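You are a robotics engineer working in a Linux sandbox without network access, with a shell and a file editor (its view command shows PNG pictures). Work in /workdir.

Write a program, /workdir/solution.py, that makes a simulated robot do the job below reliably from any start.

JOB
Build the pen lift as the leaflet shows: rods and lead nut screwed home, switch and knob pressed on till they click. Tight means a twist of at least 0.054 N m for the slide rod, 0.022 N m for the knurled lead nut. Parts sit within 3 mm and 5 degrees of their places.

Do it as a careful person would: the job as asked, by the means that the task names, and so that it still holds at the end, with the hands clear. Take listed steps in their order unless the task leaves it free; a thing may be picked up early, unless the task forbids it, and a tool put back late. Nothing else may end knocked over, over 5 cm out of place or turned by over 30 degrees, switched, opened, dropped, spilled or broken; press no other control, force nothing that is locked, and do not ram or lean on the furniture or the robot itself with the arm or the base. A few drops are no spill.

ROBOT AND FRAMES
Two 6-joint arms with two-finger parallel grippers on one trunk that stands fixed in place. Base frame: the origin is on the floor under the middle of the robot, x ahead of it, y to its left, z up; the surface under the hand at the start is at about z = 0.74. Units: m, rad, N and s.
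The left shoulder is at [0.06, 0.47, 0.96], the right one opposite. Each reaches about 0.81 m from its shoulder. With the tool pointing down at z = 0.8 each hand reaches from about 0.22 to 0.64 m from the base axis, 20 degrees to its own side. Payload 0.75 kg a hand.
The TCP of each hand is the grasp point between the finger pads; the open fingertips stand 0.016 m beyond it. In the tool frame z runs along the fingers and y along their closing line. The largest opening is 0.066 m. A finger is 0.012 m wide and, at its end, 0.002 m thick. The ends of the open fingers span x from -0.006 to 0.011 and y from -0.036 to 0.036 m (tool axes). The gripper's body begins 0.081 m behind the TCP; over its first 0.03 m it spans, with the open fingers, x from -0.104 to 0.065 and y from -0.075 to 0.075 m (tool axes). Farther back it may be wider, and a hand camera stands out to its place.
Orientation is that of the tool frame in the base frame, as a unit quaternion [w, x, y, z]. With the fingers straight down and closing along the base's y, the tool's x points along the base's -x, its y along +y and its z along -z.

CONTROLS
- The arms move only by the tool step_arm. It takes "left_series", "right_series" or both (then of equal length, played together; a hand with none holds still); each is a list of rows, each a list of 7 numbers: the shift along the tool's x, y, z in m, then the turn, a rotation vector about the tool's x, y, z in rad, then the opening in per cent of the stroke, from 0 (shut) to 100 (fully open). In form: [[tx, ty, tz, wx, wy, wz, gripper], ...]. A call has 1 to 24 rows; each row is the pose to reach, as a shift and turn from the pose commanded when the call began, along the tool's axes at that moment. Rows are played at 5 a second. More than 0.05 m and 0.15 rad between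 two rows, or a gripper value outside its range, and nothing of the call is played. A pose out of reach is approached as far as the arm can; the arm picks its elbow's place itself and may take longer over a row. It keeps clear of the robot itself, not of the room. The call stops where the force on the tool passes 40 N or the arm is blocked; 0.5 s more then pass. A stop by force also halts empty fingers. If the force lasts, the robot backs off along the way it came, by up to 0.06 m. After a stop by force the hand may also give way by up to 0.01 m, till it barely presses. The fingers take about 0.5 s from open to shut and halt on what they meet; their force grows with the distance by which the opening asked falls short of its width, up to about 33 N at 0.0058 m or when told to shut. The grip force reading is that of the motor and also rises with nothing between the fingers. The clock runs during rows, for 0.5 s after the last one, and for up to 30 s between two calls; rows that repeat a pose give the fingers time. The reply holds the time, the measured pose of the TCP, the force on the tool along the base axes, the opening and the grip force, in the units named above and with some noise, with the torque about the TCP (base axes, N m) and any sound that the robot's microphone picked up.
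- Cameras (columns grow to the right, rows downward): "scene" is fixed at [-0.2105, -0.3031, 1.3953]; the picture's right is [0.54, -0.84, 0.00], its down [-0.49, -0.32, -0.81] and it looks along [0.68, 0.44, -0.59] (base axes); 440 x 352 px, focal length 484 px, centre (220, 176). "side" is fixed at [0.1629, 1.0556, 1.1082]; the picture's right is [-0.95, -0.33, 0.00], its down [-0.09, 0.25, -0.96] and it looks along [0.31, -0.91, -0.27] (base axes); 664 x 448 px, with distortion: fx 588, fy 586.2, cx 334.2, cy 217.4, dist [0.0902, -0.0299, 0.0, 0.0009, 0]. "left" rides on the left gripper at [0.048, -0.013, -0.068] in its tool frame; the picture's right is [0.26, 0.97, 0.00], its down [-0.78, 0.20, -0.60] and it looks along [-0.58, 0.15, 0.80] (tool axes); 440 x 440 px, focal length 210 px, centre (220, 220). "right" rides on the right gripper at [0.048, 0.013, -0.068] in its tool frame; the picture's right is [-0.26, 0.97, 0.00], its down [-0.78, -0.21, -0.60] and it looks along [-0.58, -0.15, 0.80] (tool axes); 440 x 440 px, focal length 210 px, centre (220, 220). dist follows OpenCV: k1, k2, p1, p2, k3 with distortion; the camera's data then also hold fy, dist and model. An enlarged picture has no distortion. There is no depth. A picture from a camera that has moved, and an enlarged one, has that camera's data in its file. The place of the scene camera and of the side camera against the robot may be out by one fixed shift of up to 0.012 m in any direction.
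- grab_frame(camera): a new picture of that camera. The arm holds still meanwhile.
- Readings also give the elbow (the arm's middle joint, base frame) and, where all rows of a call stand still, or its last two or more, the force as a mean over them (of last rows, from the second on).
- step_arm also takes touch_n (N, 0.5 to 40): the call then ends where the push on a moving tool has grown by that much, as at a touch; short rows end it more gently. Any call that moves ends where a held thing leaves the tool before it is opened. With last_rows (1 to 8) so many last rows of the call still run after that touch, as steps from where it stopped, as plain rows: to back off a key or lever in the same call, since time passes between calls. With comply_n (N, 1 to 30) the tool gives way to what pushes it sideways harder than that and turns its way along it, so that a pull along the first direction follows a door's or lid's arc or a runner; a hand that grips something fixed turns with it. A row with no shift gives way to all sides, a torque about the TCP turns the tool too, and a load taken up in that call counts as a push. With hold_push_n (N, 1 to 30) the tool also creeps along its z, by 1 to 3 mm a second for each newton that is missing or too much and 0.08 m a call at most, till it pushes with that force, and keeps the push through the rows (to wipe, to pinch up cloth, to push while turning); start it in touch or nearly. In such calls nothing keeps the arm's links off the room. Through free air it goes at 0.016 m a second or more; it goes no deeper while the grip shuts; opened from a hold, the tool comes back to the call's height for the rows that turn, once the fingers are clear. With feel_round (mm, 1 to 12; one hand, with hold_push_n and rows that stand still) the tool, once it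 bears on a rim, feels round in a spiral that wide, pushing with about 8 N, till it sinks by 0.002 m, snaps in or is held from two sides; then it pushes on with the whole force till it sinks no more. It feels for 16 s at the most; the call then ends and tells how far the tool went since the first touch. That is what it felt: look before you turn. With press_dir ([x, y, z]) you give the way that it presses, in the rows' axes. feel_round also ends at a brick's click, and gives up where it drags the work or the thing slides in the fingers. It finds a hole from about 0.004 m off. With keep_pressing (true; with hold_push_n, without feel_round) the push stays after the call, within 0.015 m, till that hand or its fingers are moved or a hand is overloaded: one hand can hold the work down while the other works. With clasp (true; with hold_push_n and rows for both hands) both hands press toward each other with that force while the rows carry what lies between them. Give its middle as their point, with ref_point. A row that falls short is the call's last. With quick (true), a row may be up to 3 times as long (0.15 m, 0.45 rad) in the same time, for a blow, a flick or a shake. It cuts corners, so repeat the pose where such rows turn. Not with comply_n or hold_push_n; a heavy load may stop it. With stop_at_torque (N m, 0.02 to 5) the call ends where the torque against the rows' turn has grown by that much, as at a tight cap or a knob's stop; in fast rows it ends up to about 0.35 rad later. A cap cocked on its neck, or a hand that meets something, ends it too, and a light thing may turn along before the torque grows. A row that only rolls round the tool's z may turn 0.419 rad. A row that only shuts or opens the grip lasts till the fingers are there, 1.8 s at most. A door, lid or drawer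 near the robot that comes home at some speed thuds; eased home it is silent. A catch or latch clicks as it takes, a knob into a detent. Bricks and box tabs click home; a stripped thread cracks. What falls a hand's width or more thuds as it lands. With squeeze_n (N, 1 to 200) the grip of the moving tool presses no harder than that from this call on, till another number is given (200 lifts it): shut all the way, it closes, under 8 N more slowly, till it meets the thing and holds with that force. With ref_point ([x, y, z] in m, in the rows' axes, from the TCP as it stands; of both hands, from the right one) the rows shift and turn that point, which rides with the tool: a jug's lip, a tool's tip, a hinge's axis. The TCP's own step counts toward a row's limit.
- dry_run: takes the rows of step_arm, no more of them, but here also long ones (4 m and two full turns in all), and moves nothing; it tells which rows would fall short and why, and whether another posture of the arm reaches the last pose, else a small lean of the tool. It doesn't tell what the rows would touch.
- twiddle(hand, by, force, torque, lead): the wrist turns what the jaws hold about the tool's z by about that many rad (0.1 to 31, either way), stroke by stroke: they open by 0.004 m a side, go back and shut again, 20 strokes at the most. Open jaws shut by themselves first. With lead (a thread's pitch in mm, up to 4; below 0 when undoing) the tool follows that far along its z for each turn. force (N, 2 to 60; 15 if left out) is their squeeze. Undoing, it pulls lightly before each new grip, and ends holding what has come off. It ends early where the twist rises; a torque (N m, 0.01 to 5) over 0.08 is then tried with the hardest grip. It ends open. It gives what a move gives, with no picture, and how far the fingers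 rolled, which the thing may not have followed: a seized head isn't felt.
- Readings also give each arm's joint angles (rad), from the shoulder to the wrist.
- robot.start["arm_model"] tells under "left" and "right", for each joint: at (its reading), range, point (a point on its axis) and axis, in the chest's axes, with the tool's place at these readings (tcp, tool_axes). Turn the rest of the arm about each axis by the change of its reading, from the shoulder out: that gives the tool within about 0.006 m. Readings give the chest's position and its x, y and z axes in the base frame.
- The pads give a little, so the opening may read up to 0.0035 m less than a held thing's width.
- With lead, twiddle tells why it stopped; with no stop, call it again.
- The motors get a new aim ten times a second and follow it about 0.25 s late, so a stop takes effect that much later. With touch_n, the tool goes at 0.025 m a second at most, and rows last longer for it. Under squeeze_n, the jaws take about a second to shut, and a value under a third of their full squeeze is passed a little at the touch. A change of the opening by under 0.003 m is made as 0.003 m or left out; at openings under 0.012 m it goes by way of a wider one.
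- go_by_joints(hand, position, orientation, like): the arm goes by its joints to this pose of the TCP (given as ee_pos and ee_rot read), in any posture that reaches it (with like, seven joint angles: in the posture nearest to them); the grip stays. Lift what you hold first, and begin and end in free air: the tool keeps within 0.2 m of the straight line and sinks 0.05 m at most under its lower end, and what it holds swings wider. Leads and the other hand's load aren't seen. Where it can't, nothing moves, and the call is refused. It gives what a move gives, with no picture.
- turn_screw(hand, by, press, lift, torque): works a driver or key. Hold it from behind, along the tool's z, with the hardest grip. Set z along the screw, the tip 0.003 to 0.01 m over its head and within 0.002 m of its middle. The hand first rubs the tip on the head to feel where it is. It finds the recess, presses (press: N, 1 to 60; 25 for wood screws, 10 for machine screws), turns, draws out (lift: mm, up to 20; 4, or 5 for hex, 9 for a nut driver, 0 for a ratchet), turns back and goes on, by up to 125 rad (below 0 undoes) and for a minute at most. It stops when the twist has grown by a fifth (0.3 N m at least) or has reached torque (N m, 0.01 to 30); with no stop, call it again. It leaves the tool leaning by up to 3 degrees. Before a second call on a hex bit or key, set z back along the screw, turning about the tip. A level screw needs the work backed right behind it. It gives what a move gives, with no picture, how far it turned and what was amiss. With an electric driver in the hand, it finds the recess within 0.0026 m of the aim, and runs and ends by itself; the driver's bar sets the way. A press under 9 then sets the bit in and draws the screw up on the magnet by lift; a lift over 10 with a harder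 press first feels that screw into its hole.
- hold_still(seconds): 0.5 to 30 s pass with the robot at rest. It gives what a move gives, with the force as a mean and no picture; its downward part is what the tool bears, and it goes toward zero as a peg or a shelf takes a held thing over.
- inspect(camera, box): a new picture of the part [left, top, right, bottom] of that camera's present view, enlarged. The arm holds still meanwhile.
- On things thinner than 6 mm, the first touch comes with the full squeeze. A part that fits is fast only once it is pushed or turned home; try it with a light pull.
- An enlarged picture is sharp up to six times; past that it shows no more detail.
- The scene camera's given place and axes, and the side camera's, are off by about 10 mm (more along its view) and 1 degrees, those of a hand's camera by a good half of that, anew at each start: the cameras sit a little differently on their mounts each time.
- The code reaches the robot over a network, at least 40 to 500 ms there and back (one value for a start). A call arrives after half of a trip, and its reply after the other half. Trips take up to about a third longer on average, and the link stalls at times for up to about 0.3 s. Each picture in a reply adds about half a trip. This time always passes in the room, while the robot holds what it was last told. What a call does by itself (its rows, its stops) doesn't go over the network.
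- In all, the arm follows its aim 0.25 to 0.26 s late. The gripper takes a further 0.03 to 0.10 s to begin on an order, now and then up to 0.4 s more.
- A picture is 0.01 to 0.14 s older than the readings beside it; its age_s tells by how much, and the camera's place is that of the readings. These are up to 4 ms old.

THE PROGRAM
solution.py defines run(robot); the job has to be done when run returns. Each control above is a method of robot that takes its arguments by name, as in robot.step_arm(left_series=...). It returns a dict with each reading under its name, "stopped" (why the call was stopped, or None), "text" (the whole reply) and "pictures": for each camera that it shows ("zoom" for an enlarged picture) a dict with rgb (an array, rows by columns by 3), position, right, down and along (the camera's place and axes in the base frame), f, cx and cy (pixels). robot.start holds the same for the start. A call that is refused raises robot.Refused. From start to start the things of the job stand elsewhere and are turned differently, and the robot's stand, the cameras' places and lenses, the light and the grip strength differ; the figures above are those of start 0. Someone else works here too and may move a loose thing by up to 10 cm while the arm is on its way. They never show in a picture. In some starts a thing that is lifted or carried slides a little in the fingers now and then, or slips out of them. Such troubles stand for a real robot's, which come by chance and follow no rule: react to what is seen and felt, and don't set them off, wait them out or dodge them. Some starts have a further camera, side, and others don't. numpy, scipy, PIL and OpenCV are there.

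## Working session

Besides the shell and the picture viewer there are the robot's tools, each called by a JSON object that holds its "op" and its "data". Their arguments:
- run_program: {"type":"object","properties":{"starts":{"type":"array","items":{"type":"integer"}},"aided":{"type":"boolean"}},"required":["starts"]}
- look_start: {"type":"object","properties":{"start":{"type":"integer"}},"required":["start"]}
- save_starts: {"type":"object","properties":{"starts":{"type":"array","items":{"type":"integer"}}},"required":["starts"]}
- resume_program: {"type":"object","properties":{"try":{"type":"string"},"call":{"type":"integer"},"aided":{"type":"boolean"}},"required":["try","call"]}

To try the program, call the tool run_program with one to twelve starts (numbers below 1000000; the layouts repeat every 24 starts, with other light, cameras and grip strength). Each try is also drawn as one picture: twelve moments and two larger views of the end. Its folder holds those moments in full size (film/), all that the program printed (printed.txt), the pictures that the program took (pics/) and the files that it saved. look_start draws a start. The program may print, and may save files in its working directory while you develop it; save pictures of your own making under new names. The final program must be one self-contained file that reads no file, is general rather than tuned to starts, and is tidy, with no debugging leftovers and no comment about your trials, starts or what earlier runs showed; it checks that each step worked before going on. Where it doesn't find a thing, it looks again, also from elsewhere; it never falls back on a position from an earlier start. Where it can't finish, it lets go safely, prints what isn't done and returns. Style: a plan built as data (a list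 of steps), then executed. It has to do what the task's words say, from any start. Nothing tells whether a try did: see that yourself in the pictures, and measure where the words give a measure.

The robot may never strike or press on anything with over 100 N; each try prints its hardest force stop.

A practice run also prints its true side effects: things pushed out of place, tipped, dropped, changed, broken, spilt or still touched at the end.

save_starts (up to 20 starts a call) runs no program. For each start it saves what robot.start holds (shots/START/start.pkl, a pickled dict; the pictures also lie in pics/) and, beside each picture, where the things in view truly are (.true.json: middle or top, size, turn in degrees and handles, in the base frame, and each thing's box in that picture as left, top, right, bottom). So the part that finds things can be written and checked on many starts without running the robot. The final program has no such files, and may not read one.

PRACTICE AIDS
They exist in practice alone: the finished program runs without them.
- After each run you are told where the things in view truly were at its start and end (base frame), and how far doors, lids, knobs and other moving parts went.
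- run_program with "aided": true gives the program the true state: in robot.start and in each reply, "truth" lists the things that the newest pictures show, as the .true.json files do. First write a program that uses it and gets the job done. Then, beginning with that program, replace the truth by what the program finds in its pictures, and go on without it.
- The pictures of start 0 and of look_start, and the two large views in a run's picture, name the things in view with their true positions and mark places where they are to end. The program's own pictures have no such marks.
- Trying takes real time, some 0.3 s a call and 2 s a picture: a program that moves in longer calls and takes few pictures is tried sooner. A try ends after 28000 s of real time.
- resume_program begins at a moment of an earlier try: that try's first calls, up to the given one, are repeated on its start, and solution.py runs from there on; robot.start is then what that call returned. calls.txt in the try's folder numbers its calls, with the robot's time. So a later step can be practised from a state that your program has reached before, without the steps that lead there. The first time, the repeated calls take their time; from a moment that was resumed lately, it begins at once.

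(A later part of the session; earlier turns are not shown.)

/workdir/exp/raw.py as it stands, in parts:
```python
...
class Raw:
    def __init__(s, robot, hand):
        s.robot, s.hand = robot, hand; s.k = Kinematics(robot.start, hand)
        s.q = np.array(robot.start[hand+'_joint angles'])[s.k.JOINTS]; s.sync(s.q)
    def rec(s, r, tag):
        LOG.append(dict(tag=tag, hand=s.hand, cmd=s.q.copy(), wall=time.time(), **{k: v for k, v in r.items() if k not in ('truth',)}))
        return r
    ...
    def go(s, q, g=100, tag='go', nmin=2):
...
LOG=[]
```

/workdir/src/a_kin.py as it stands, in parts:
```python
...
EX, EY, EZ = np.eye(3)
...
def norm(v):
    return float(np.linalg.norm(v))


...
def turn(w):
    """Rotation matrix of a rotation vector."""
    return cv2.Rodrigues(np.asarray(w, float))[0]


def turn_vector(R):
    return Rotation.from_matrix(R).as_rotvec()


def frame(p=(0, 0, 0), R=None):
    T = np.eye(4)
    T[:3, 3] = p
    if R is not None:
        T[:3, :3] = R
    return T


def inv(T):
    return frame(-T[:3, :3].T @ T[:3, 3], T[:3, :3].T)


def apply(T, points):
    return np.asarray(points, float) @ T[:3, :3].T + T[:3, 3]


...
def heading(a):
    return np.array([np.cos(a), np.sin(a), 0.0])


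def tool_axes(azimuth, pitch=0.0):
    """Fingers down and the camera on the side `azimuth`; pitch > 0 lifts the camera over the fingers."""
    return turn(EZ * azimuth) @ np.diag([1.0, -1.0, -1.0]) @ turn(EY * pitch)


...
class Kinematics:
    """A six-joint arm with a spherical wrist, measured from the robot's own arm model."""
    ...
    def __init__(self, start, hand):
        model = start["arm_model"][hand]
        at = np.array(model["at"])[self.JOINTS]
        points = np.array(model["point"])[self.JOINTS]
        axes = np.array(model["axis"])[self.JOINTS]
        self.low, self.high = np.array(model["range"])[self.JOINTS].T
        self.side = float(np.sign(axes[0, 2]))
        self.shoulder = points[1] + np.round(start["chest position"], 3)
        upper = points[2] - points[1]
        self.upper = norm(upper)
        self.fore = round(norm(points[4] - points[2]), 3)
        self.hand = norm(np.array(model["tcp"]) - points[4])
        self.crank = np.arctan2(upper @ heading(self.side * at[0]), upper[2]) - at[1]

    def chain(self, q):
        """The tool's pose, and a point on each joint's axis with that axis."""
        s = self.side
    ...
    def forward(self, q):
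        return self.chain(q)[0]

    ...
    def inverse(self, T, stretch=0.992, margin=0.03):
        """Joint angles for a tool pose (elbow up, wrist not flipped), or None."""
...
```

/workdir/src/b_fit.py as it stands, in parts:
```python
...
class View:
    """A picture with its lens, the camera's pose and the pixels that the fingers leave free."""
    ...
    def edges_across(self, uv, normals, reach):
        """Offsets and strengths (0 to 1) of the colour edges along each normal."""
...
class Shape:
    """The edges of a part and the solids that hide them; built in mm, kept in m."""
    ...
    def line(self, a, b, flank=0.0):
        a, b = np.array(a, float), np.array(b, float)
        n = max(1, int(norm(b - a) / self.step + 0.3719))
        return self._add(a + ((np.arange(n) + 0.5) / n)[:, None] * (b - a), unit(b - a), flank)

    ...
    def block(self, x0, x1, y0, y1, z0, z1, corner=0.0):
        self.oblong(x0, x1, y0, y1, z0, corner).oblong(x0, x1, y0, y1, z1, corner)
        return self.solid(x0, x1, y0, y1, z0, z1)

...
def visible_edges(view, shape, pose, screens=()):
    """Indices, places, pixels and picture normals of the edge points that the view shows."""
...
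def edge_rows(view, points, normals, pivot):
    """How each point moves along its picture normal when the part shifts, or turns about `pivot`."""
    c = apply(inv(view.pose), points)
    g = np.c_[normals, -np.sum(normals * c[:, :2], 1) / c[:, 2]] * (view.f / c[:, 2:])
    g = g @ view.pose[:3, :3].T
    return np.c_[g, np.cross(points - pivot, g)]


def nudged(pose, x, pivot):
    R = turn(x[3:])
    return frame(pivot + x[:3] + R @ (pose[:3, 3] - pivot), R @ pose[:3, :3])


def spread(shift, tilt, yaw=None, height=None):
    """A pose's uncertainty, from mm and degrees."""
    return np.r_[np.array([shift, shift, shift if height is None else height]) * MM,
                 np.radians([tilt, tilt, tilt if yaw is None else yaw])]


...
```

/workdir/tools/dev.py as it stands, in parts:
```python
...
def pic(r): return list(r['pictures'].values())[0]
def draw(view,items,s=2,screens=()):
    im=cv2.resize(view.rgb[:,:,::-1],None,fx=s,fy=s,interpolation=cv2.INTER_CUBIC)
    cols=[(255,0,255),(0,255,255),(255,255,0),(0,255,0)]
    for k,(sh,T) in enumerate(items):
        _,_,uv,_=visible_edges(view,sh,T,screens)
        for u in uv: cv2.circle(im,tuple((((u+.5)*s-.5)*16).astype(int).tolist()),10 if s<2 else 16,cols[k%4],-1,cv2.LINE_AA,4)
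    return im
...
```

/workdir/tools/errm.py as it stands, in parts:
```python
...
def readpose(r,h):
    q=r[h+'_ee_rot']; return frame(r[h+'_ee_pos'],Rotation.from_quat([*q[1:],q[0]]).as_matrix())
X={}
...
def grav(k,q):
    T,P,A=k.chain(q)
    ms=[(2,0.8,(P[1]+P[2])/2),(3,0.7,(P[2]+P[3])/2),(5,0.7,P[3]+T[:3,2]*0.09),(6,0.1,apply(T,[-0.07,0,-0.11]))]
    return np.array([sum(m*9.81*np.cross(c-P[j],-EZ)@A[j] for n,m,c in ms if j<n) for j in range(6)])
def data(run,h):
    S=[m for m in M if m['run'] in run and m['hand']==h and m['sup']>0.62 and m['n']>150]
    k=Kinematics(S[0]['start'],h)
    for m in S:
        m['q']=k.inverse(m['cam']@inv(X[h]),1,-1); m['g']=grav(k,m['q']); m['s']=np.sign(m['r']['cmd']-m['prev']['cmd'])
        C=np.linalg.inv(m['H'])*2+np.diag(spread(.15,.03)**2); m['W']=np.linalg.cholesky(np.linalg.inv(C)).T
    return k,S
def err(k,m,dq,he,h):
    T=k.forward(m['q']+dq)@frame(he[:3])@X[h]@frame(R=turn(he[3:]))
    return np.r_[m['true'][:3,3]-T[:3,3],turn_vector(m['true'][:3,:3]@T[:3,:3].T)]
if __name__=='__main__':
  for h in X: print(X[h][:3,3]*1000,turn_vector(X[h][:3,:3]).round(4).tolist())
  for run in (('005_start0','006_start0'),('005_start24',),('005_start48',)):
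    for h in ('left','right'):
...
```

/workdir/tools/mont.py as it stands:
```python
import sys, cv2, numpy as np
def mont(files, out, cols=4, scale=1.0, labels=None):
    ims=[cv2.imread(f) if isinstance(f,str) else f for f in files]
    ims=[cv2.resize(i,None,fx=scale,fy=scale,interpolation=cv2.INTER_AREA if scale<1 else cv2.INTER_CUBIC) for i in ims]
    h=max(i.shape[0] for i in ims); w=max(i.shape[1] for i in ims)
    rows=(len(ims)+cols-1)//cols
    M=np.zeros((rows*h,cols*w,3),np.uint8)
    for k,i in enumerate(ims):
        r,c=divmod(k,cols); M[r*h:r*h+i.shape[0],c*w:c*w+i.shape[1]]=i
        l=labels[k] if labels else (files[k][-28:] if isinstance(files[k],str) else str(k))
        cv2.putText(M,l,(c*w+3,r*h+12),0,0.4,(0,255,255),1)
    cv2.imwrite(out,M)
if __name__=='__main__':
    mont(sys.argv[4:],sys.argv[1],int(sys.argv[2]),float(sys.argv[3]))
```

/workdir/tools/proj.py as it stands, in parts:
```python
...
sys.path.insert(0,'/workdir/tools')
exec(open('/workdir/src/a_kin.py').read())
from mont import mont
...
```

```bash
cd /workdir; cat > /tmp/t.py <<'E'
src=open('/workdir/tools/errm.py').read(); exec(src[:src.index("if __name__")])
def lin(k,m,h):
    T,P,A=k.chain(m['q']); C=T@X[h]; c=C[:3,3]
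    m['J']=np.vstack([np.cross(A,c-P).T,A.T]); m['Jh']=np.block([[T[:3,:3],np.zeros((3,3))],[np.zeros((3,3)),C[:3,:3]]])
    m['Jb']=np.block([[np.eye(3),np.cross(np.eye(3),c-k.shoulder).T],[np.zeros((3,3)),np.eye(3)]])
    m['Jt']=np.vstack([np.cross(np.eye(3),c-T[:3,3]).T,np.eye(3)])
    m['e']=err(k,m,np.zeros(6),np.zeros(6),h)
def solve(S,fn,ps=0.05):
    A=np.array([fn(m) for m in S]); W=np.array([m['W'] for m in S]); e=np.array([m['e'] for m in S]); w=np.ones(len(S))
    WA=W@A; We=(W@e[:,:,None])[:,:,0]
    for it in range(20):
        x=np.linalg.solve(np.einsum('n,nij,nik->jk',w,WA,WA)+np.eye(A.shape[2])/ps**2,np.einsum('n,nij,ni->j',w,WA,We))
        r=np.linalg.norm(We-WA@x,axis=1); w=1/(1+(r/np.median(r)/1.5)**2)/max(1,np.median(r)/2.4)**2
    return x,e-A@x,np.median(r)
if __name__=='__main__':
 for run in (('005_start0','006_start0'),('005_start24',),('005_start48',)):
    for h in ('left','right'):
        k,S=data(run,h)
        for m in S: lin(k,m,h)
        for name,fn in (('off',lambda m:np.c_[m['Jh'],m['J']]),('g',lambda m:np.c_[m['Jh'],m['J'],m['J']*m['g']]),('g+back',lambda m:np.c_[m['Jh'],m['J'],m['J']*m['g'],m['J']*m['s']]),('g+base',lambda m:np.c_[m['Jh'],m['J'],m['J']*m['g'],m['Jb']]),('g+lin',lambda m:np.c_[m['Jh'],m['J'],m['J']*m['g'],m['J']*m['q']]),('g+sg',lambda m:np.c_[m['Jh'],m['J'],m['J']*m['g'],m['J']*np.tanh(m['g']/0.03)])):
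            x,E,r=solve(S,fn)
            print(run[0][-7:],h[0],name,'chi %.1f'%r,'mad',(np.median(np.abs(E),0)*1480).round(1),(x*1000).round(1).reshape(-1,6).tolist()[(name!='g'):] if name in('g','g+sg') or '24' in run[0] else '')
E
cp /tmp/t.py tools/errl.py; python3 /tmp/t.py
```

```text
_start0 l off chi 5.0 mad [1.5 1.6 0.5 3.7 4.1 1.5] 
_start0 l g chi 4.7 mad [1.7 1.5 0.5 3.6 4.8 1.6] [[-5.2, 2.9, -6.1, 10.7, 1.0, 8.2], [20.2, -1.3, 15.2, -47.6, -11.4, -6.1], [0.0, 0.0, -3.3, -3.6, 1.1, 56.0]]
_start0 l g+back chi 5.0 mad [1.7 1.5 0.5 3.8 4.9 1.5] 
_start0 l g+base chi 1.8 mad [0.5 0.3 0.5 0.8 1.9 0.5] 
_start0 l g+lin chi 4.9 mad [1.5 1.5 0.5 3.9 4.4 1.7] 
_start0 l g+sg chi 4.9 mad [1.8 1.5 0.5 3.6 4.8 1.5] [[20.0, -0.6, 7.7, -47.4, -11.3, -6.2], [0.0, 0.0, -3.5, -7.1, -0.6, 2.8], [0.0, -0.6, 7.7, 0.6, 0.3, 2.2]]
_start0 r off chi 3.4 mad [1.1 0.7 0.8 1.8 3.4 1.3] 
_start0 r g chi 3.1 mad [1.1 0.8 0.9 1.9 3.7 1.3] [[1.8, -3.3, -2.7, 8.1, -12.3, 11.9], [-8.5, -8.2, 15.3, 20.0, -4.7, 16.7], [0.0, 0.6, -1.5, -1.3, 2.4, -5.2]]
_start0 r g+back chi 3.1 mad [1.2 0.7 0.9 1.7 3.6 1.3] 
_start0 r g+base chi 2.2 mad [1.  0.7 0.8 1.7 4.1 1. ] 
_start0 r g+lin chi 3.0 mad [1.1 0.7 0.9 1.8 3.7 1.3] 
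_start0 r g+sg chi 3.1 mad [1.1 0.8 0.9 1.8 3.5 1.2] [[-8.5, -4.1, 7.7, 20.1, -4.6, 16.7], [0.0, 0.6, -1.5, -2.8, 3.6, 0.3], [0.0, -4.1, 7.7, 0.3, -0.2, -0.2]]
start24 l off chi 3.4 mad [1.1 0.9 0.7 2.5 3.  0.9] [[16.9, -1.2, 3.4, -47.5, -10.9, -0.7]]
start24 l g chi 3.3 mad [1.2 0.8 0.7 2.2 3.4 1.2] [[0.2, 3.3, -1.3, 11.7, 2.8, 2.6], [16.9, -0.8, 10.9, -47.4, -11.1, -0.6], [0.0, 0.0, -2.3, -2.2, -0.1, 37.5]]
start24 l g+back chi 3.3 mad [1.3 0.8 0.8 2.4 3.4 0.9] [[16.9, -0.4, 9.8, -47.4, -11.3, -0.6], [0.0, -0.1, -1.9, -2.7, -0.9, 38.3], [-0.2, 0.5, 0.3, -0.2, -0.0, -0.5]]
start24 l g+base chi 2.0 mad [0.5 0.5 0.5 0.8 1.8 0.8] [[6.7, 1.0, 8.6, -46.8, -11.3, -2.1], [0.0, -0.1, -1.5, 2.0, 1.3, -2.6], [-1.1, -2.1, 0.3, 2.9, -3.9, -6.7]]
start24 l g+lin chi 3.1 mad [1.  0.8 0.7 2.4 3.2 1.1] [[17.4, -3.3, -1.3, -47.3, -11.8, -0.9], [0.0, 0.5, 0.1, 1.7, -3.8, 26.5], [-1.1, 0.8, 2.6, 2.2, 0.6, -0.5]]
start24 l g+sg chi 3.3 mad [1.2 0.8 0.7 2.1 3.3 1. ] [[16.8, -0.4, 5.8, -47.4, -11.1, -0.6], [0.0, 0.0, -2.5, -3.7, 1.0, -17.9], [0.0, -0.4, 5.8, 0.3, -0.1, 2.3]]
start24 r off chi 3.7 mad [1.3 1.  1.2 2.8 6.7 1.1] [[-10.0, 1.6, 1.8, 19.4, -2.2, 11.1]]
start24 r g chi 3.6 mad [1.4 1.  1.1 2.3 6.4 1. ] [[1.0, 5.2, -14.8, -3.6, -4.2, 10.5], [-9.9, 3.8, -11.1, 19.2, -2.6, 11.2], [0.0, -0.3, 3.9, -2.4, -1.9, -1.3]]
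start24 r g+back chi 3.2 mad [1.5 1.  1.1 2.4 6.4 1.1] [[-9.9, 3.6, -9.0, 19.2, -2.7, 11.1], [0.0, -0.3, 3.3, -3.8, -1.9, 3.3], [-0.0, -0.4, -0.6, -0.4, -0.4, -0.2]]
start24 r g+base chi 2.5 mad [1.5 1.  0.8 2.2 5.4 1.1] [[-3.0, 1.5, 3.8, 22.0, -2.2, 12.8], [0.0, -0.1, -0.2, 0.6, -1.9, -8.5], [2.4, -1.4, 1.2, -3.3, -2.3, -3.0]]
start24 r g+lin chi 3.4 mad [1.4 1.1 1.  2.1 6.6 1.1] [[-10.6, 5.1, -19.6, 19.1, 1.8, 11.2], [0.0, -0.7, 5.9, -10.7, -7.3, 8.4], [0.8, 3.4, 0.7, -5.6, -2.2, 0.3]]
start24 r g+sg chi 3.4 mad [1.4 1.1 1.1 2.7 6.8 1. ] [[-9.9, 1.8, -5.6, 19.3, -2.4, 11.2], [0.0, -0.3, 3.9, -6.3, 0.4, -9.2], [0.0, 1.8, -5.6, 0.8, -0.5, 0.4]]
start48 l off chi 3.6 mad [1.3 1.1 0.6 2.  4.  0.8] 
start48 l g chi 3.6 mad [1.2 1.1 0.5 1.7 3.6 0.9] [[-3.4, -3.9, -8.4, 9.3, 0.1, 5.7], [17.7, -4.9, 17.1, -46.7, -11.4, -4.2], [0.0, 0.3, -3.0, -0.5, 1.9, 40.2]]
start48 l g+back chi 3.5 mad [1.2 1.1 0.5 1.8 3.5 1. ] 
start48 l g+base chi 1.6 mad [0.5 0.4 0.4 1.1 1.6 0.6] 
start48 l g+lin chi 3.3 mad [1.1 0.9 0.6 2.1 3.6 0.7] 
start48 l g+sg chi 3.6 mad [1.2 1.1 0.5 1.7 3.6 1. ] [[17.7, -2.5, 8.6, -46.7, -11.5, -4.2], [0.0, 0.4, -3.0, 0.3, 5.1, -6.6], [0.0, -2.5, 8.6, -0.2, -0.5, 1.9]]
start48 r off chi 3.3 mad [1.8 0.9 2.  3.3 5.6 1. ] 
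start48 r g chi 3.2 mad [1.8 1.  1.3 2.8 5.4 1.2] [[-2.2, 2.7, -2.9, 0.3, -7.5, 5.7], [-7.9, 8.7, -19.4, 21.0, -1.1, 9.2], [0.0, -0.6, 5.3, -3.9, -6.7, 7.1]]
start48 r g+back chi 2.9 mad [1.8 0.9 1.3 2.9 5.1 1.5] 
start48 r g+base chi 2.6 mad [1.4 0.7 1.1 1.5 4.4 1. ] 
start48 r g+lin chi 2.9 mad [1.7 0.8 1.2 2.6 5.4 1.4] 
start48 r g+sg chi 3.2 mad [1.7 0.9 1.3 2.6 5.6 1.3] [[-7.8, 4.3, -9.6, 20.9, -0.9, 9.3], [0.0, -0.6, 5.2, -6.5, -3.3, -2.9], [0.0, 4.3, -9.6, 0.6, -0.6, 0.6]]
```

```bash
cd /workdir
python3 - <<'E'
s=open('/workdir/src/a_kin.py').read()
s=s.replace('''upper[2]) - at[1]
''','''upper[2]) - at[1]
        tool = frame(self.shoulder - points[1] + model["tcp"], nearest_rotation(np.array(model["tool_axes"]).T))
        self.zero = self.inverse(tool, 1.0, -1.0) - at
''')
s=s.replace('''def frame(p''','''def nearest_rotation(M):
    return Rotation.from_matrix(M).as_matrix()


def frame(p''')
open('/workdir/src/a_kin.py','w').write(s)
E
cat > exp/e3.py <<'E'
def px(p, X):
    x=np.array([p['right'],p['down'],p['along']])@(np.array(X)-p['position']); return np.array([x[0]/x[2]*p['f']+p['cx'],x[1]/x[2]*p['f']+p['cy']]),x[2]
def box(c,s,W=440,H=440):
    s=min(max(s,74),min(W,H)); x=np.clip(c[0]-s/2,0,W-s); y=np.clip(c[1]-s/2,0,H-s); return [int(x),int(y),int(x)+int(s),int(y)+int(s)]
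def play(s,qs,tag,g=100):
    T0=inv(s.k.forward(s.q)); rows=[]
    for q in qs:
        T=T0@s.k.forward(q); rows.append([*T[:3,3].tolist(),*turn_vector(T[:3,:3]).tolist(),g])
    s.q=qs[-1]
    return s.rec(s.robot.step_arm(**{s.hand+'_series': rows}),tag)
def run(robot):
    A={h:Raw(robot,h) for h in ('left','right')}
    rng=np.random.default_rng(int(robot.start['left_ee_pos'][0]*1e4))
    try:
      for h,o,sg in (('left','right',1),('right','left',-1)):
        A[o].go(A[o].k.inverse(frame([0.3,-sg*0.6,1.05],tool_axes(np.pi))))
        a=A[h]
        a.go(a.k.inverse(frame([0.4,0.7 if sg>0 else -0.25,0.95],tool_axes(np.pi,0.3))))
        for g in (100,70,40,20):
            a.go(a.q,g=g,nmin=5)
            a.rec(robot.grab_frame(camera=h),'fw'); a.rec(robot.inspect(camera=h,box=[120,100,320,300]),'fz')
        for i in range(14):
            while True:
                p=np.array([rng.uniform(0.28,0.56),sg*rng.uniform(-0.1,0.55),rng.uniform(0.94,0.98)])
                out=np.arctan2(*(p-a.k.shoulder)[1::-1])
                q=a.k.inverse(frame(p,turn(-heading(out+np.pi/2)*rng.choice([0,0,0.3,0.7]))@tool_axes(rng.uniform(0,7))))
                if q is not None: break
            a.go(q)
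            sgn=rng.choice([-1,1],6)
            for k in range(2):
                sgn=-sgn; d=sgn*np.array([.025,.06,.045,.025,.025,.025])
                play(a,[a.q+d*s for s in (.33,.67,1,1)],'slow')
      A['right'].go(A['right'].k.inverse(frame([0.33,-0.2,1.0],tool_axes(np.pi))))
      P=np.array([0.33,0.12,0.95]); a=A['left']; b=A['right']
      a.go(a.k.inverse(frame(P,tool_axes(np.pi))),g=30)
      b.go(b.k.inverse(frame([0.33,-0.02,0.975],tool_axes(-np.pi/2,-1.5))))
      for az in (np.pi,np.pi/2,np.pi*1.5):
        a.go(a.k.inverse(frame(P,tool_axes(az))),g=30)
        r=b.rec(robot.grab_frame(camera='right'),'ow'); c,z=px(r['pictures']['right'],P+EZ*0.025)
        b.rec(robot.inspect(camera='right',box=box(c,170)),'oz')
        c,z=px(r['pictures']['right'],P-EZ*0.01)
        b.rec(robot.inspect(camera='right',box=box(c,74)),'oz')
    finally:
        pickle.dump(dict(log=LOG,start=robot.start),open('log.pkl','wb'))
E
cat src/a_kin.py exp/raw.py exp/e3.py > solution.py
```

```text
(no output)
```

{"op": "run_program", "data": {"starts": [0,24], "aided": true}}

```text
start 0: the program ran to its end; ended at 325 s after 166 calls; force stops 0; side effects: none; picture: runs/007_start0/film.png
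truly, at the start (base frame, m): pen lift base middle [0.507, 0.233, 0.755], turned -102.0 degrees; lead screw motor middle [0.67, 0.546, 0.817], turned -27.0 degrees; pen carriage middle [0.373, 0.44, 0.759], turned -90.0 degrees; stop sleeve middle [0.504, 0.496, 0.766], turned -147.0 degrees; linear bearing middle [0.298, -0.144, 0.754], turned -13.0 degrees; rubber bumper middle [0.47, 0.058, 0.754], turned -90.0 degrees; stop sleeve middle [0.443, 0.473, 0.766], turned -90.0 degrees; linear bearing middle [0.409, -0.076, 0.763], turned 63.0 degrees; rubber bumper middle [0.47, 0.0, 0.754], turned -90.0 degrees; top bridge middle [0.406, 0.055, 0.763], turned -153.0 degrees; red-sealed bearing middle [0.47, -0.056, 0.758], turned -90.0 degrees; plotter pen middle [0.447, 0.386, 0.803], turned -90.0 degrees; copper pen weight middle [0.609, 0.165, 0.747], turned -172.0 degrees; slide rod middle [0.511, 0.453, 0.81], turned -90.0 degrees; slide rod middle [0.511, 0.388, 0.81], turned -90.0 degrees; knurled lead nut middle [0.272, -0.073, 0.748], turned 53.0 degrees
truly, at the end (base frame, m): pen lift base middle [0.507, 0.233, 0.755], turned -102.0 degrees; lead screw motor middle [0.67, 0.546, 0.817], turned -27.0 degrees; pen carriage middle [0.373, 0.44, 0.759], turned -90.0 degrees; stop sleeve middle [0.504, 0.496, 0.766], turned -147.0 degrees; linear bearing middle [0.298, -0.144, 0.754], turned -13.0 degrees; rubber bumper middle [0.47, 0.058, 0.754], turned -90.0 degrees; stop sleeve middle [0.443, 0.473, 0.766], turned -90.0 degrees; linear bearing middle [0.409, -0.076, 0.763], turned 63.0 degrees; rubber bumper middle [0.47, 0.0, 0.754], turned -90.0 degrees; top bridge middle [0.406, 0.055, 0.763], turned -153.0 degrees; red-sealed bearing middle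 [0.47, -0.056, 0.758], turned -90.0 degrees; plotter pen middle [0.447, 0.386, 0.803], turned -90.0 degrees; copper pen weight middle [0.609, 0.165, 0.747], turned -172.0 degrees; slide rod middle [0.511, 0.453, 0.81], turned -90.0 degrees; slide rod middle [0.511, 0.388, 0.81], turned -90.0 degrees; knurled lead nut middle [0.272, -0.073, 0.748], turned 53.0 degrees

start 24: the program ran to its end; ended at 276 s after 165 calls; force stops 0; side effects: none; picture: runs/007_start24/film.png
truly, at the start (base frame, m): pen lift base middle [0.507, 0.233, 0.755], turned -102.0 degrees; lead screw motor middle [0.67, 0.546, 0.817], turned -27.0 degrees; pen carriage middle [0.373, 0.44, 0.759], turned -90.0 degrees; stop sleeve middle [0.504, 0.496, 0.766], turned -147.0 degrees; linear bearing middle [0.298, -0.144, 0.754], turned -13.0 degrees; rubber bumper middle [0.47, 0.058, 0.754], turned -90.0 degrees; stop sleeve middle [0.443, 0.473, 0.766], turned -90.0 degrees; linear bearing middle [0.409, -0.076, 0.763], turned 63.0 degrees; rubber bumper middle [0.47, 0.0, 0.754], turned -90.0 degrees; top bridge middle [0.406, 0.055, 0.763], turned -153.0 degrees; red-sealed bearing middle [0.47, -0.056, 0.758], turned -90.0 degrees; plotter pen middle [0.447, 0.386, 0.803], turned -90.0 degrees; copper pen weight middle [0.609, 0.165, 0.747], turned -172.0 degrees; slide rod middle [0.511, 0.453, 0.81], turned -90.0 degrees; slide rod middle [0.511, 0.388, 0.81], turned -90.0 degrees; knurled lead nut middle [0.272, -0.073, 0.748], turned 53.0 degrees
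truly, at the end (base frame, m): pen lift base middle [0.507, 0.233, 0.755], turned -102.0 degrees; lead screw motor middle [0.67, 0.546, 0.817], turned -27.0 degrees; pen carriage middle [0.373, 0.44, 0.759], turned -90.0 degrees; stop sleeve middle [0.504, 0.496, 0.766], turned -147.0 degrees; linear bearing middle [0.298, -0.144, 0.754], turned -13.0 degrees; rubber bumper middle [0.47, 0.058, 0.754], turned -90.0 degrees; stop sleeve middle [0.443, 0.473, 0.766], turned -90.0 degrees; linear bearing middle [0.409, -0.076, 0.763], turned 63.0 degrees; rubber bumper middle [0.47, 0.0, 0.754], turned -90.0 degrees; top bridge middle [0.406, 0.055, 0.763], turned -153.0 degrees; red-sealed bearing middle [0.47, -0.056, 0.758], turned -90.0 degrees; plotter pen middle [0.447, 0.386, 0.803], turned -90.0 degrees; copper pen weight middle [0.609, 0.165, 0.747], turned -172.0 degrees; slide rod middle [0.511, 0.453, 0.81], turned -90.0 degrees; slide rod middle [0.511, 0.388, 0.81], turned -90.0 degrees; knurled lead nut middle [0.272, -0.073, 0.748], turned 53.0 degrees
```

```bash
cd /workdir; python3 - <<'E'
exec(open('/workdir/tools/dev.py').read())
L=pickle.load(open('runs/007_start0/log.pkl','rb'))['log']
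I=[i for i,r in enumerate(L) if r['tag']=='oz'][:4]+[i for i,r in enumerate(L) if r['tag'] in('fz','fw')][2:6]
mont([(255*(pic(L[i])['rgb'][:,:,::-1]/255.)**0.5).astype(np.uint8) for i in I],'view/m.png',4,1.1,[str(i) for i in I])
E
```

```text
(no output)
```

View /workdir/view/m.png

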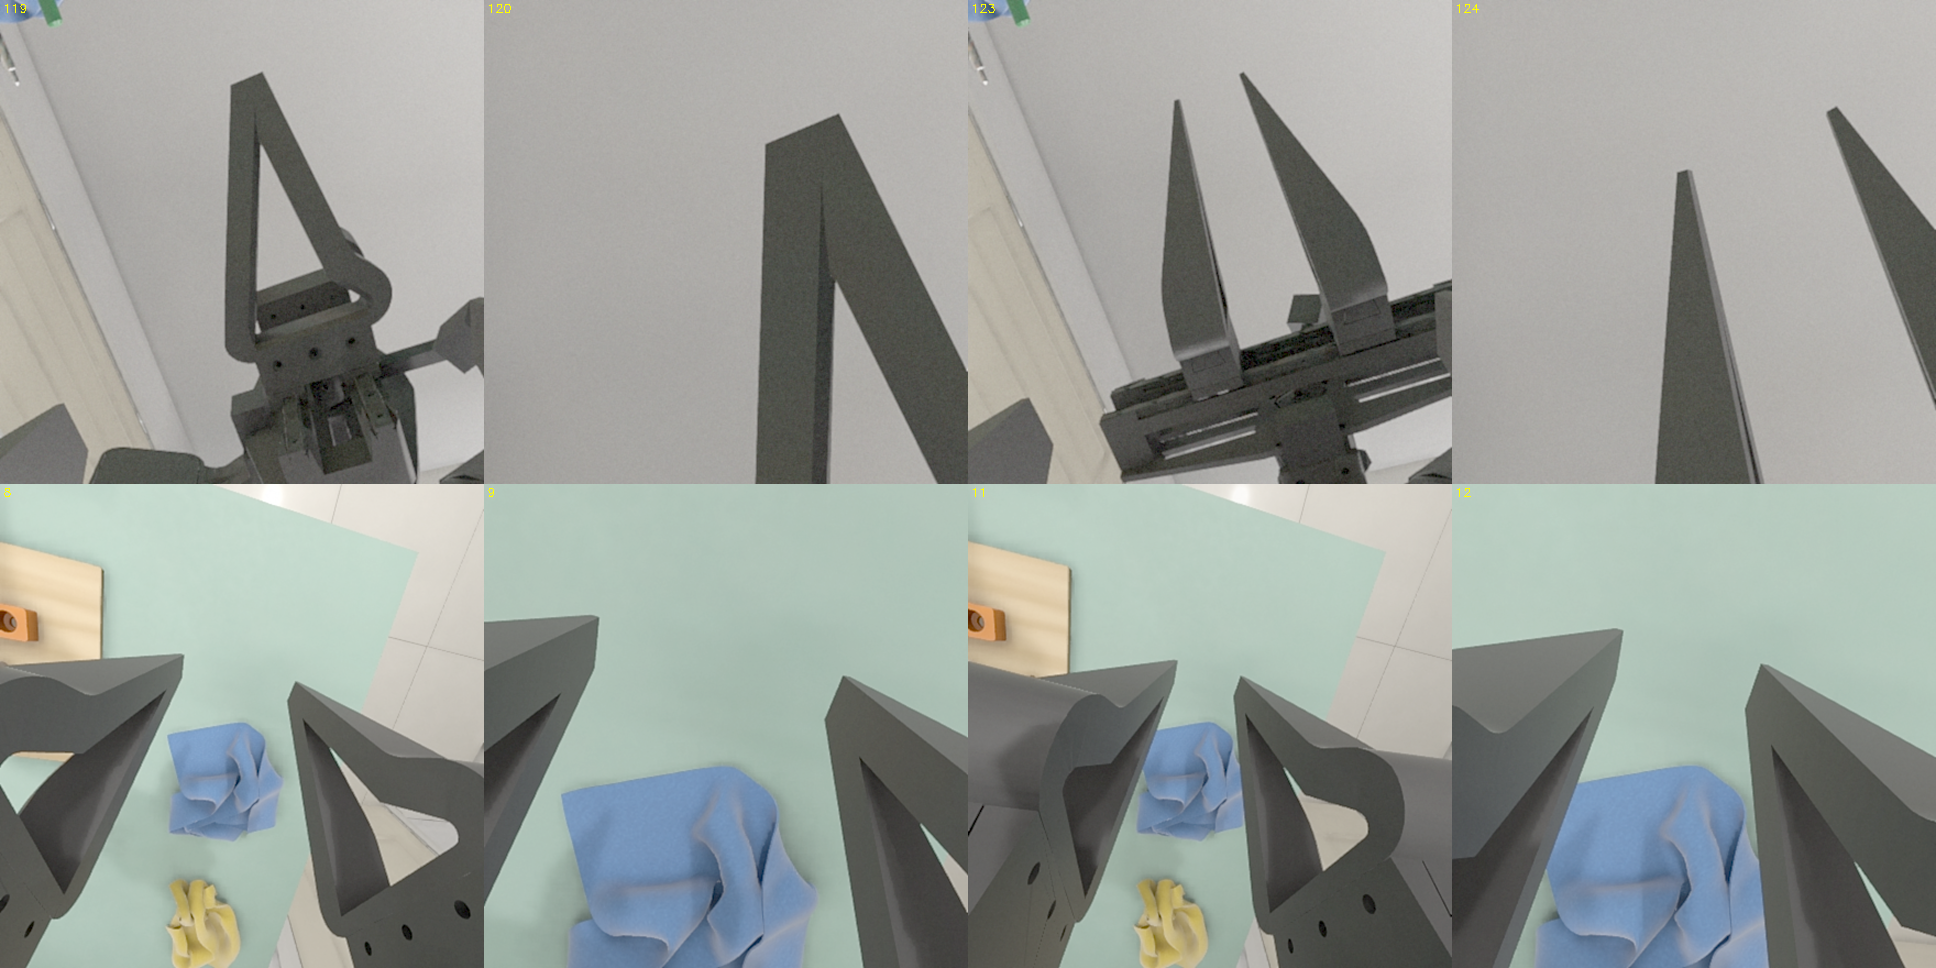

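```bash
cd /workdir; cat > /tmp/t.py <<'E'
src=open('/workdir/tools/errl.py').read(); exec(src[:src.index("if __name__=='__main__':\n for")])
HE={}
for s,run in ((0,('005_start0','006_start0')),(24,('005_start24',))):
    for h in ('left','right'):
        k,S=data(run,h)
        for m in S: lin(k,m,h)
        x,E,r=solve(S,lambda m:np.c_[m['Jh'],m['J'],m['J']*m['g']*.02,m['Jb']*.1]); HE[s,h]=frame(x[:3])@X[h]@frame(R=turn(x[3:6])); print(s,h,x[:12]*1000)
def fing(w,xa,xb,zt,ya,th,s1,t1,s2,t2,kw,ext=False):
    s=Shape(1.5)
    for k in (-1,1):
        y=kw*w/2+ya
        s.line([xa,k*(y+th),zt],[xa+40*s1,k*(y+th+40*t1),zt-40]).line([xb,k*y,zt],[xb-55*s2,k*(y+55*t2),zt-55])
        s.step=.6; s.line([xa-1,k*y,zt],[xb+1,k*y,zt]); s.step=1.5
    return s
d=dict(xa=6.,xb=-6.,zt=16.,ya=0.,th=1.5,s1=.22,t1=.3,s2=.22,t2=.07,kw=1.)
obs=[]
for s in (0,24):
    L=pickle.load(open('runs/007_start%d/log.pkl'%s,'rb'))['log']
    for r in L:
        if 'clock' in r: w=r[r['hand']+'_gripper_width']*1000
        if r['tag'] in('fz','fw'): obs.append(((s,r['hand']),w,View(pic(r),HE[s,r['hand']])))
print([o[1] for o in obs[:8:2]])
keys=list(HE); P={k:frame() for k in keys}; N=list(d)
sd=np.array([3,3,3,1,.5,.1,.1,.1,.1,.003]); pv=np.array([0,0,0.01]); d0=dict(d)
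for sg in (20,14,10,7,5,3,2,1.5,1.2,1,1):
    n=len(N)+24; H=np.diag(np.r_[1/sd**2,np.tile(1/spread(.5,.1,.3)**2,4)]); g=-H@np.r_[[d[k]-d0[k] for k in N],np.concatenate([np.r_[apply(P[k],pv)-pv,turn_vector(P[k][:3,:3])] for k in keys])]; sup=[]
    for key,w,v in obs:
        sh=fing(w,**d); T=P[key]; idx,pts,uv,nr=visible_edges(v,sh,T); rows=edge_rows(v,pts,nr,apply(T,pv))
        A=np.zeros((len(idx),n)); i=len(N)+6*keys.index(key); A[:,i:i+6]=rows
        for j,k in enumerate(N): A[:,j]=np.sum(rows[:,:3]*(apply(T,fing(w,**{**d,k:d[k]+1e-6}).points[idx])-pts),1)/1e-6
        o,s=v.edges_across(uv,nr,int(2*sg+2)); ww=s**4*np.exp(-.5*(o/sg)**2); j=np.arange(len(ww)),ww.argmax(1); ww=ww[j]; o=o[j]
        H+=A.T*ww@A/sg**2; g+=A.T*ww@o/sg**2; sup.append(np.median(np.abs(o)))
    x=np.linalg.solve(H,g)
    for k,dx in zip(N,x): d[k]+=dx
    for i,k in enumerate(keys): P[k]=nudged(P[k],x[len(N)+6*i:][:6],apply(P[k],pv))
print({k:round(v,3) for k,v in d.items()},np.sqrt(np.diag(np.linalg.inv(H)))[:10],np.array(sup))
for k in keys: print(k,(apply(P[k],pv)-pv)*1000,turn_vector(P[k][:3,:3])*1000)
mont([draw(v,[(fing(w,**d),P[k])],1) for k,w,v in obs[2:4]+obs[28:30]],'view/m.png',4,1)
for h in ('left','right'):
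  R=[]
  for s in (0,24):
    D=pickle.load(open('runs/007_start%d/log.pkl'%s,'rb')); L=D['log']; k=Kinematics(D['start'],h)
    for p,r in zip(L,L[1:]):
        if r['tag']=='slow' and r['hand']==h:
            q=np.array(r[h+'_joint angles'])[k.JOINTS]+k.zero
            R.append((q-r['cmd'],np.sign(r['cmd']-p['cmd']),grav(k,q),np.r_[readpose(r,h)[:3,3]-k.forward(q)[:3,3],turn_vector(readpose(r,h)[:3,:3]@k.forward(q)[:3,:3].T)],np.ones(6)*(s>0)))
  e,sg,g,dd,run=np.array(R).transpose(1,0,2); print(h,k.zero*1000,dd.mean(0)*1000,dd.std(0)*1000)
  for j in range(6):
    A=np.c_[np.ones(len(e)),g[:,j],sg[:,j],sg[:,j]*np.abs(g[:,j]),run[:,j]-.5,(run[:,j]-.5)*sg[:,j]]
    x=np.linalg.solve(A.T@A+1e-3*np.eye(6),A.T@e[:,j])*1000; print(j,x,'res %.2f'%np.std(A@x-e[:,j]*1000),'g %.2f %.2f'%(g[:,j].min(),g[:,j].max()))
E
python3 /tmp/t.py
```

```text
0 left [ -4.18   2.95  -5.02   7.23  -0.77  10.69  13.41   1.46   5.69 -46.92 -11.05  -9.13]
0 right [  1.69  -3.26  -2.09   8.54 -12.73  12.79  -5.98   1.35   4.72  21.83  -3.72  17.68]
24 left [  1.27   3.44  -0.52   8.74   1.52   3.64  13.29   0.5    6.57 -46.69 -11.24  -2.19]
24 right [  1.23   5.56 -14.13  -4.32  -4.42  12.22  -6.12   1.36   4.09  21.84  -2.35  12.69]
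[65.9, 45.900000000000006, 25.9, 13.0]
{'xa': np.float64(8.247), 'xb': np.float64(-1.59), 'zt': np.float64(15.337), 'ya': np.float64(-0.071), 'th': np.float64(2.025), 's1': np.float64(0.199), 't1': np.float64(0.443), 's2': np.float64(0.359), 't2': np.float64(0.101), 'kw': np.float64(1.001)} [0.28 0.29 0.37 0.02 0.13 0.   0.01 0.   0.   0.  ] [0.09 0.14 0.11 0.08 0.13 0.05 0.13 0.1  0.08 0.19 0.14 0.09 0.19 0.09 0.22 0.09 0.06 0.12 0.1  0.08 0.04 0.13 0.08 0.13 0.08 0.13 0.14 0.13 0.11 0.08 0.12 0.11]
(0, 'left') [ 0.07 -0.12  0.42] [ 0.92  0.42 -3.09]
(0, 'right') [ 0.07  0.21 -0.38] [-1.13  0.01  4.19]
(24, 'left') [-0.01  0.1   0.37] [ 1.1  -0.16  4.68]
(24, 'right') [ 0.06  0.23 -0.42] [-1.3  -0.25  8.59]
left [ 0.15 -0.28  0.04 -0.64 -0.34  0.87] [-0.05  0.04 -0.05 -0.09  0.51  0.21] [0.23 0.26 0.31 1.14 1.39 1.05]
0 [ 0.32  0.   -2.45  0.    0.29  0.11] res 1.84 g 0.00 0.00
1 [ 4.41  3.06 -8.78 -1.8  -1.02 -0.81] res 2.77 g 1.57 8.42
2 [  1.25   1.24 -16.63   2.65   2.09  -0.66] res 4.82 g 2.95 3.75
3 [ 0.08 21.92 -2.39 -5.55 -1.   -0.12] res 5.82 g -0.08 0.08
4 [ 0.85  2.01 -2.11 -3.26 -2.35 -0.31] res 3.70 g -0.13 0.52
5 [ -0.08 -55.5   -3.14  24.34   1.83  -0.01] res 6.68 g -0.04 0.05
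right [ 0.11 -0.17  0.21 -0.58 -0.53  0.79] [-0.04  0.07 -0.03  0.29  0.53 -0.04] [0.3  0.31 0.3  1.13 1.35 1.17]
0 [ 0.29  0.   -2.84  0.    0.21 -0.46] res 2.03 g 0.00 0.00
1 [ 3.14  3.   -7.3  -1.9   0.56 -0.52] res 2.00 g 1.90 8.47
2 [ 1.42  1.79 10.63 -5.18 -1.92 -0.51] res 3.32 g 2.97 3.84
3 [ -1.19   5.82   0.33 -46.52   0.78   0.23] res 4.43 g -0.08 0.06
4 [-0.73  6.43 -1.82 -4.62  1.43  0.98] res 2.98 g -0.15 0.52
5 [ -0.31 -65.97  -3.18 139.86  -0.82   0.48] res 5.12 g -0.04 0.04
```

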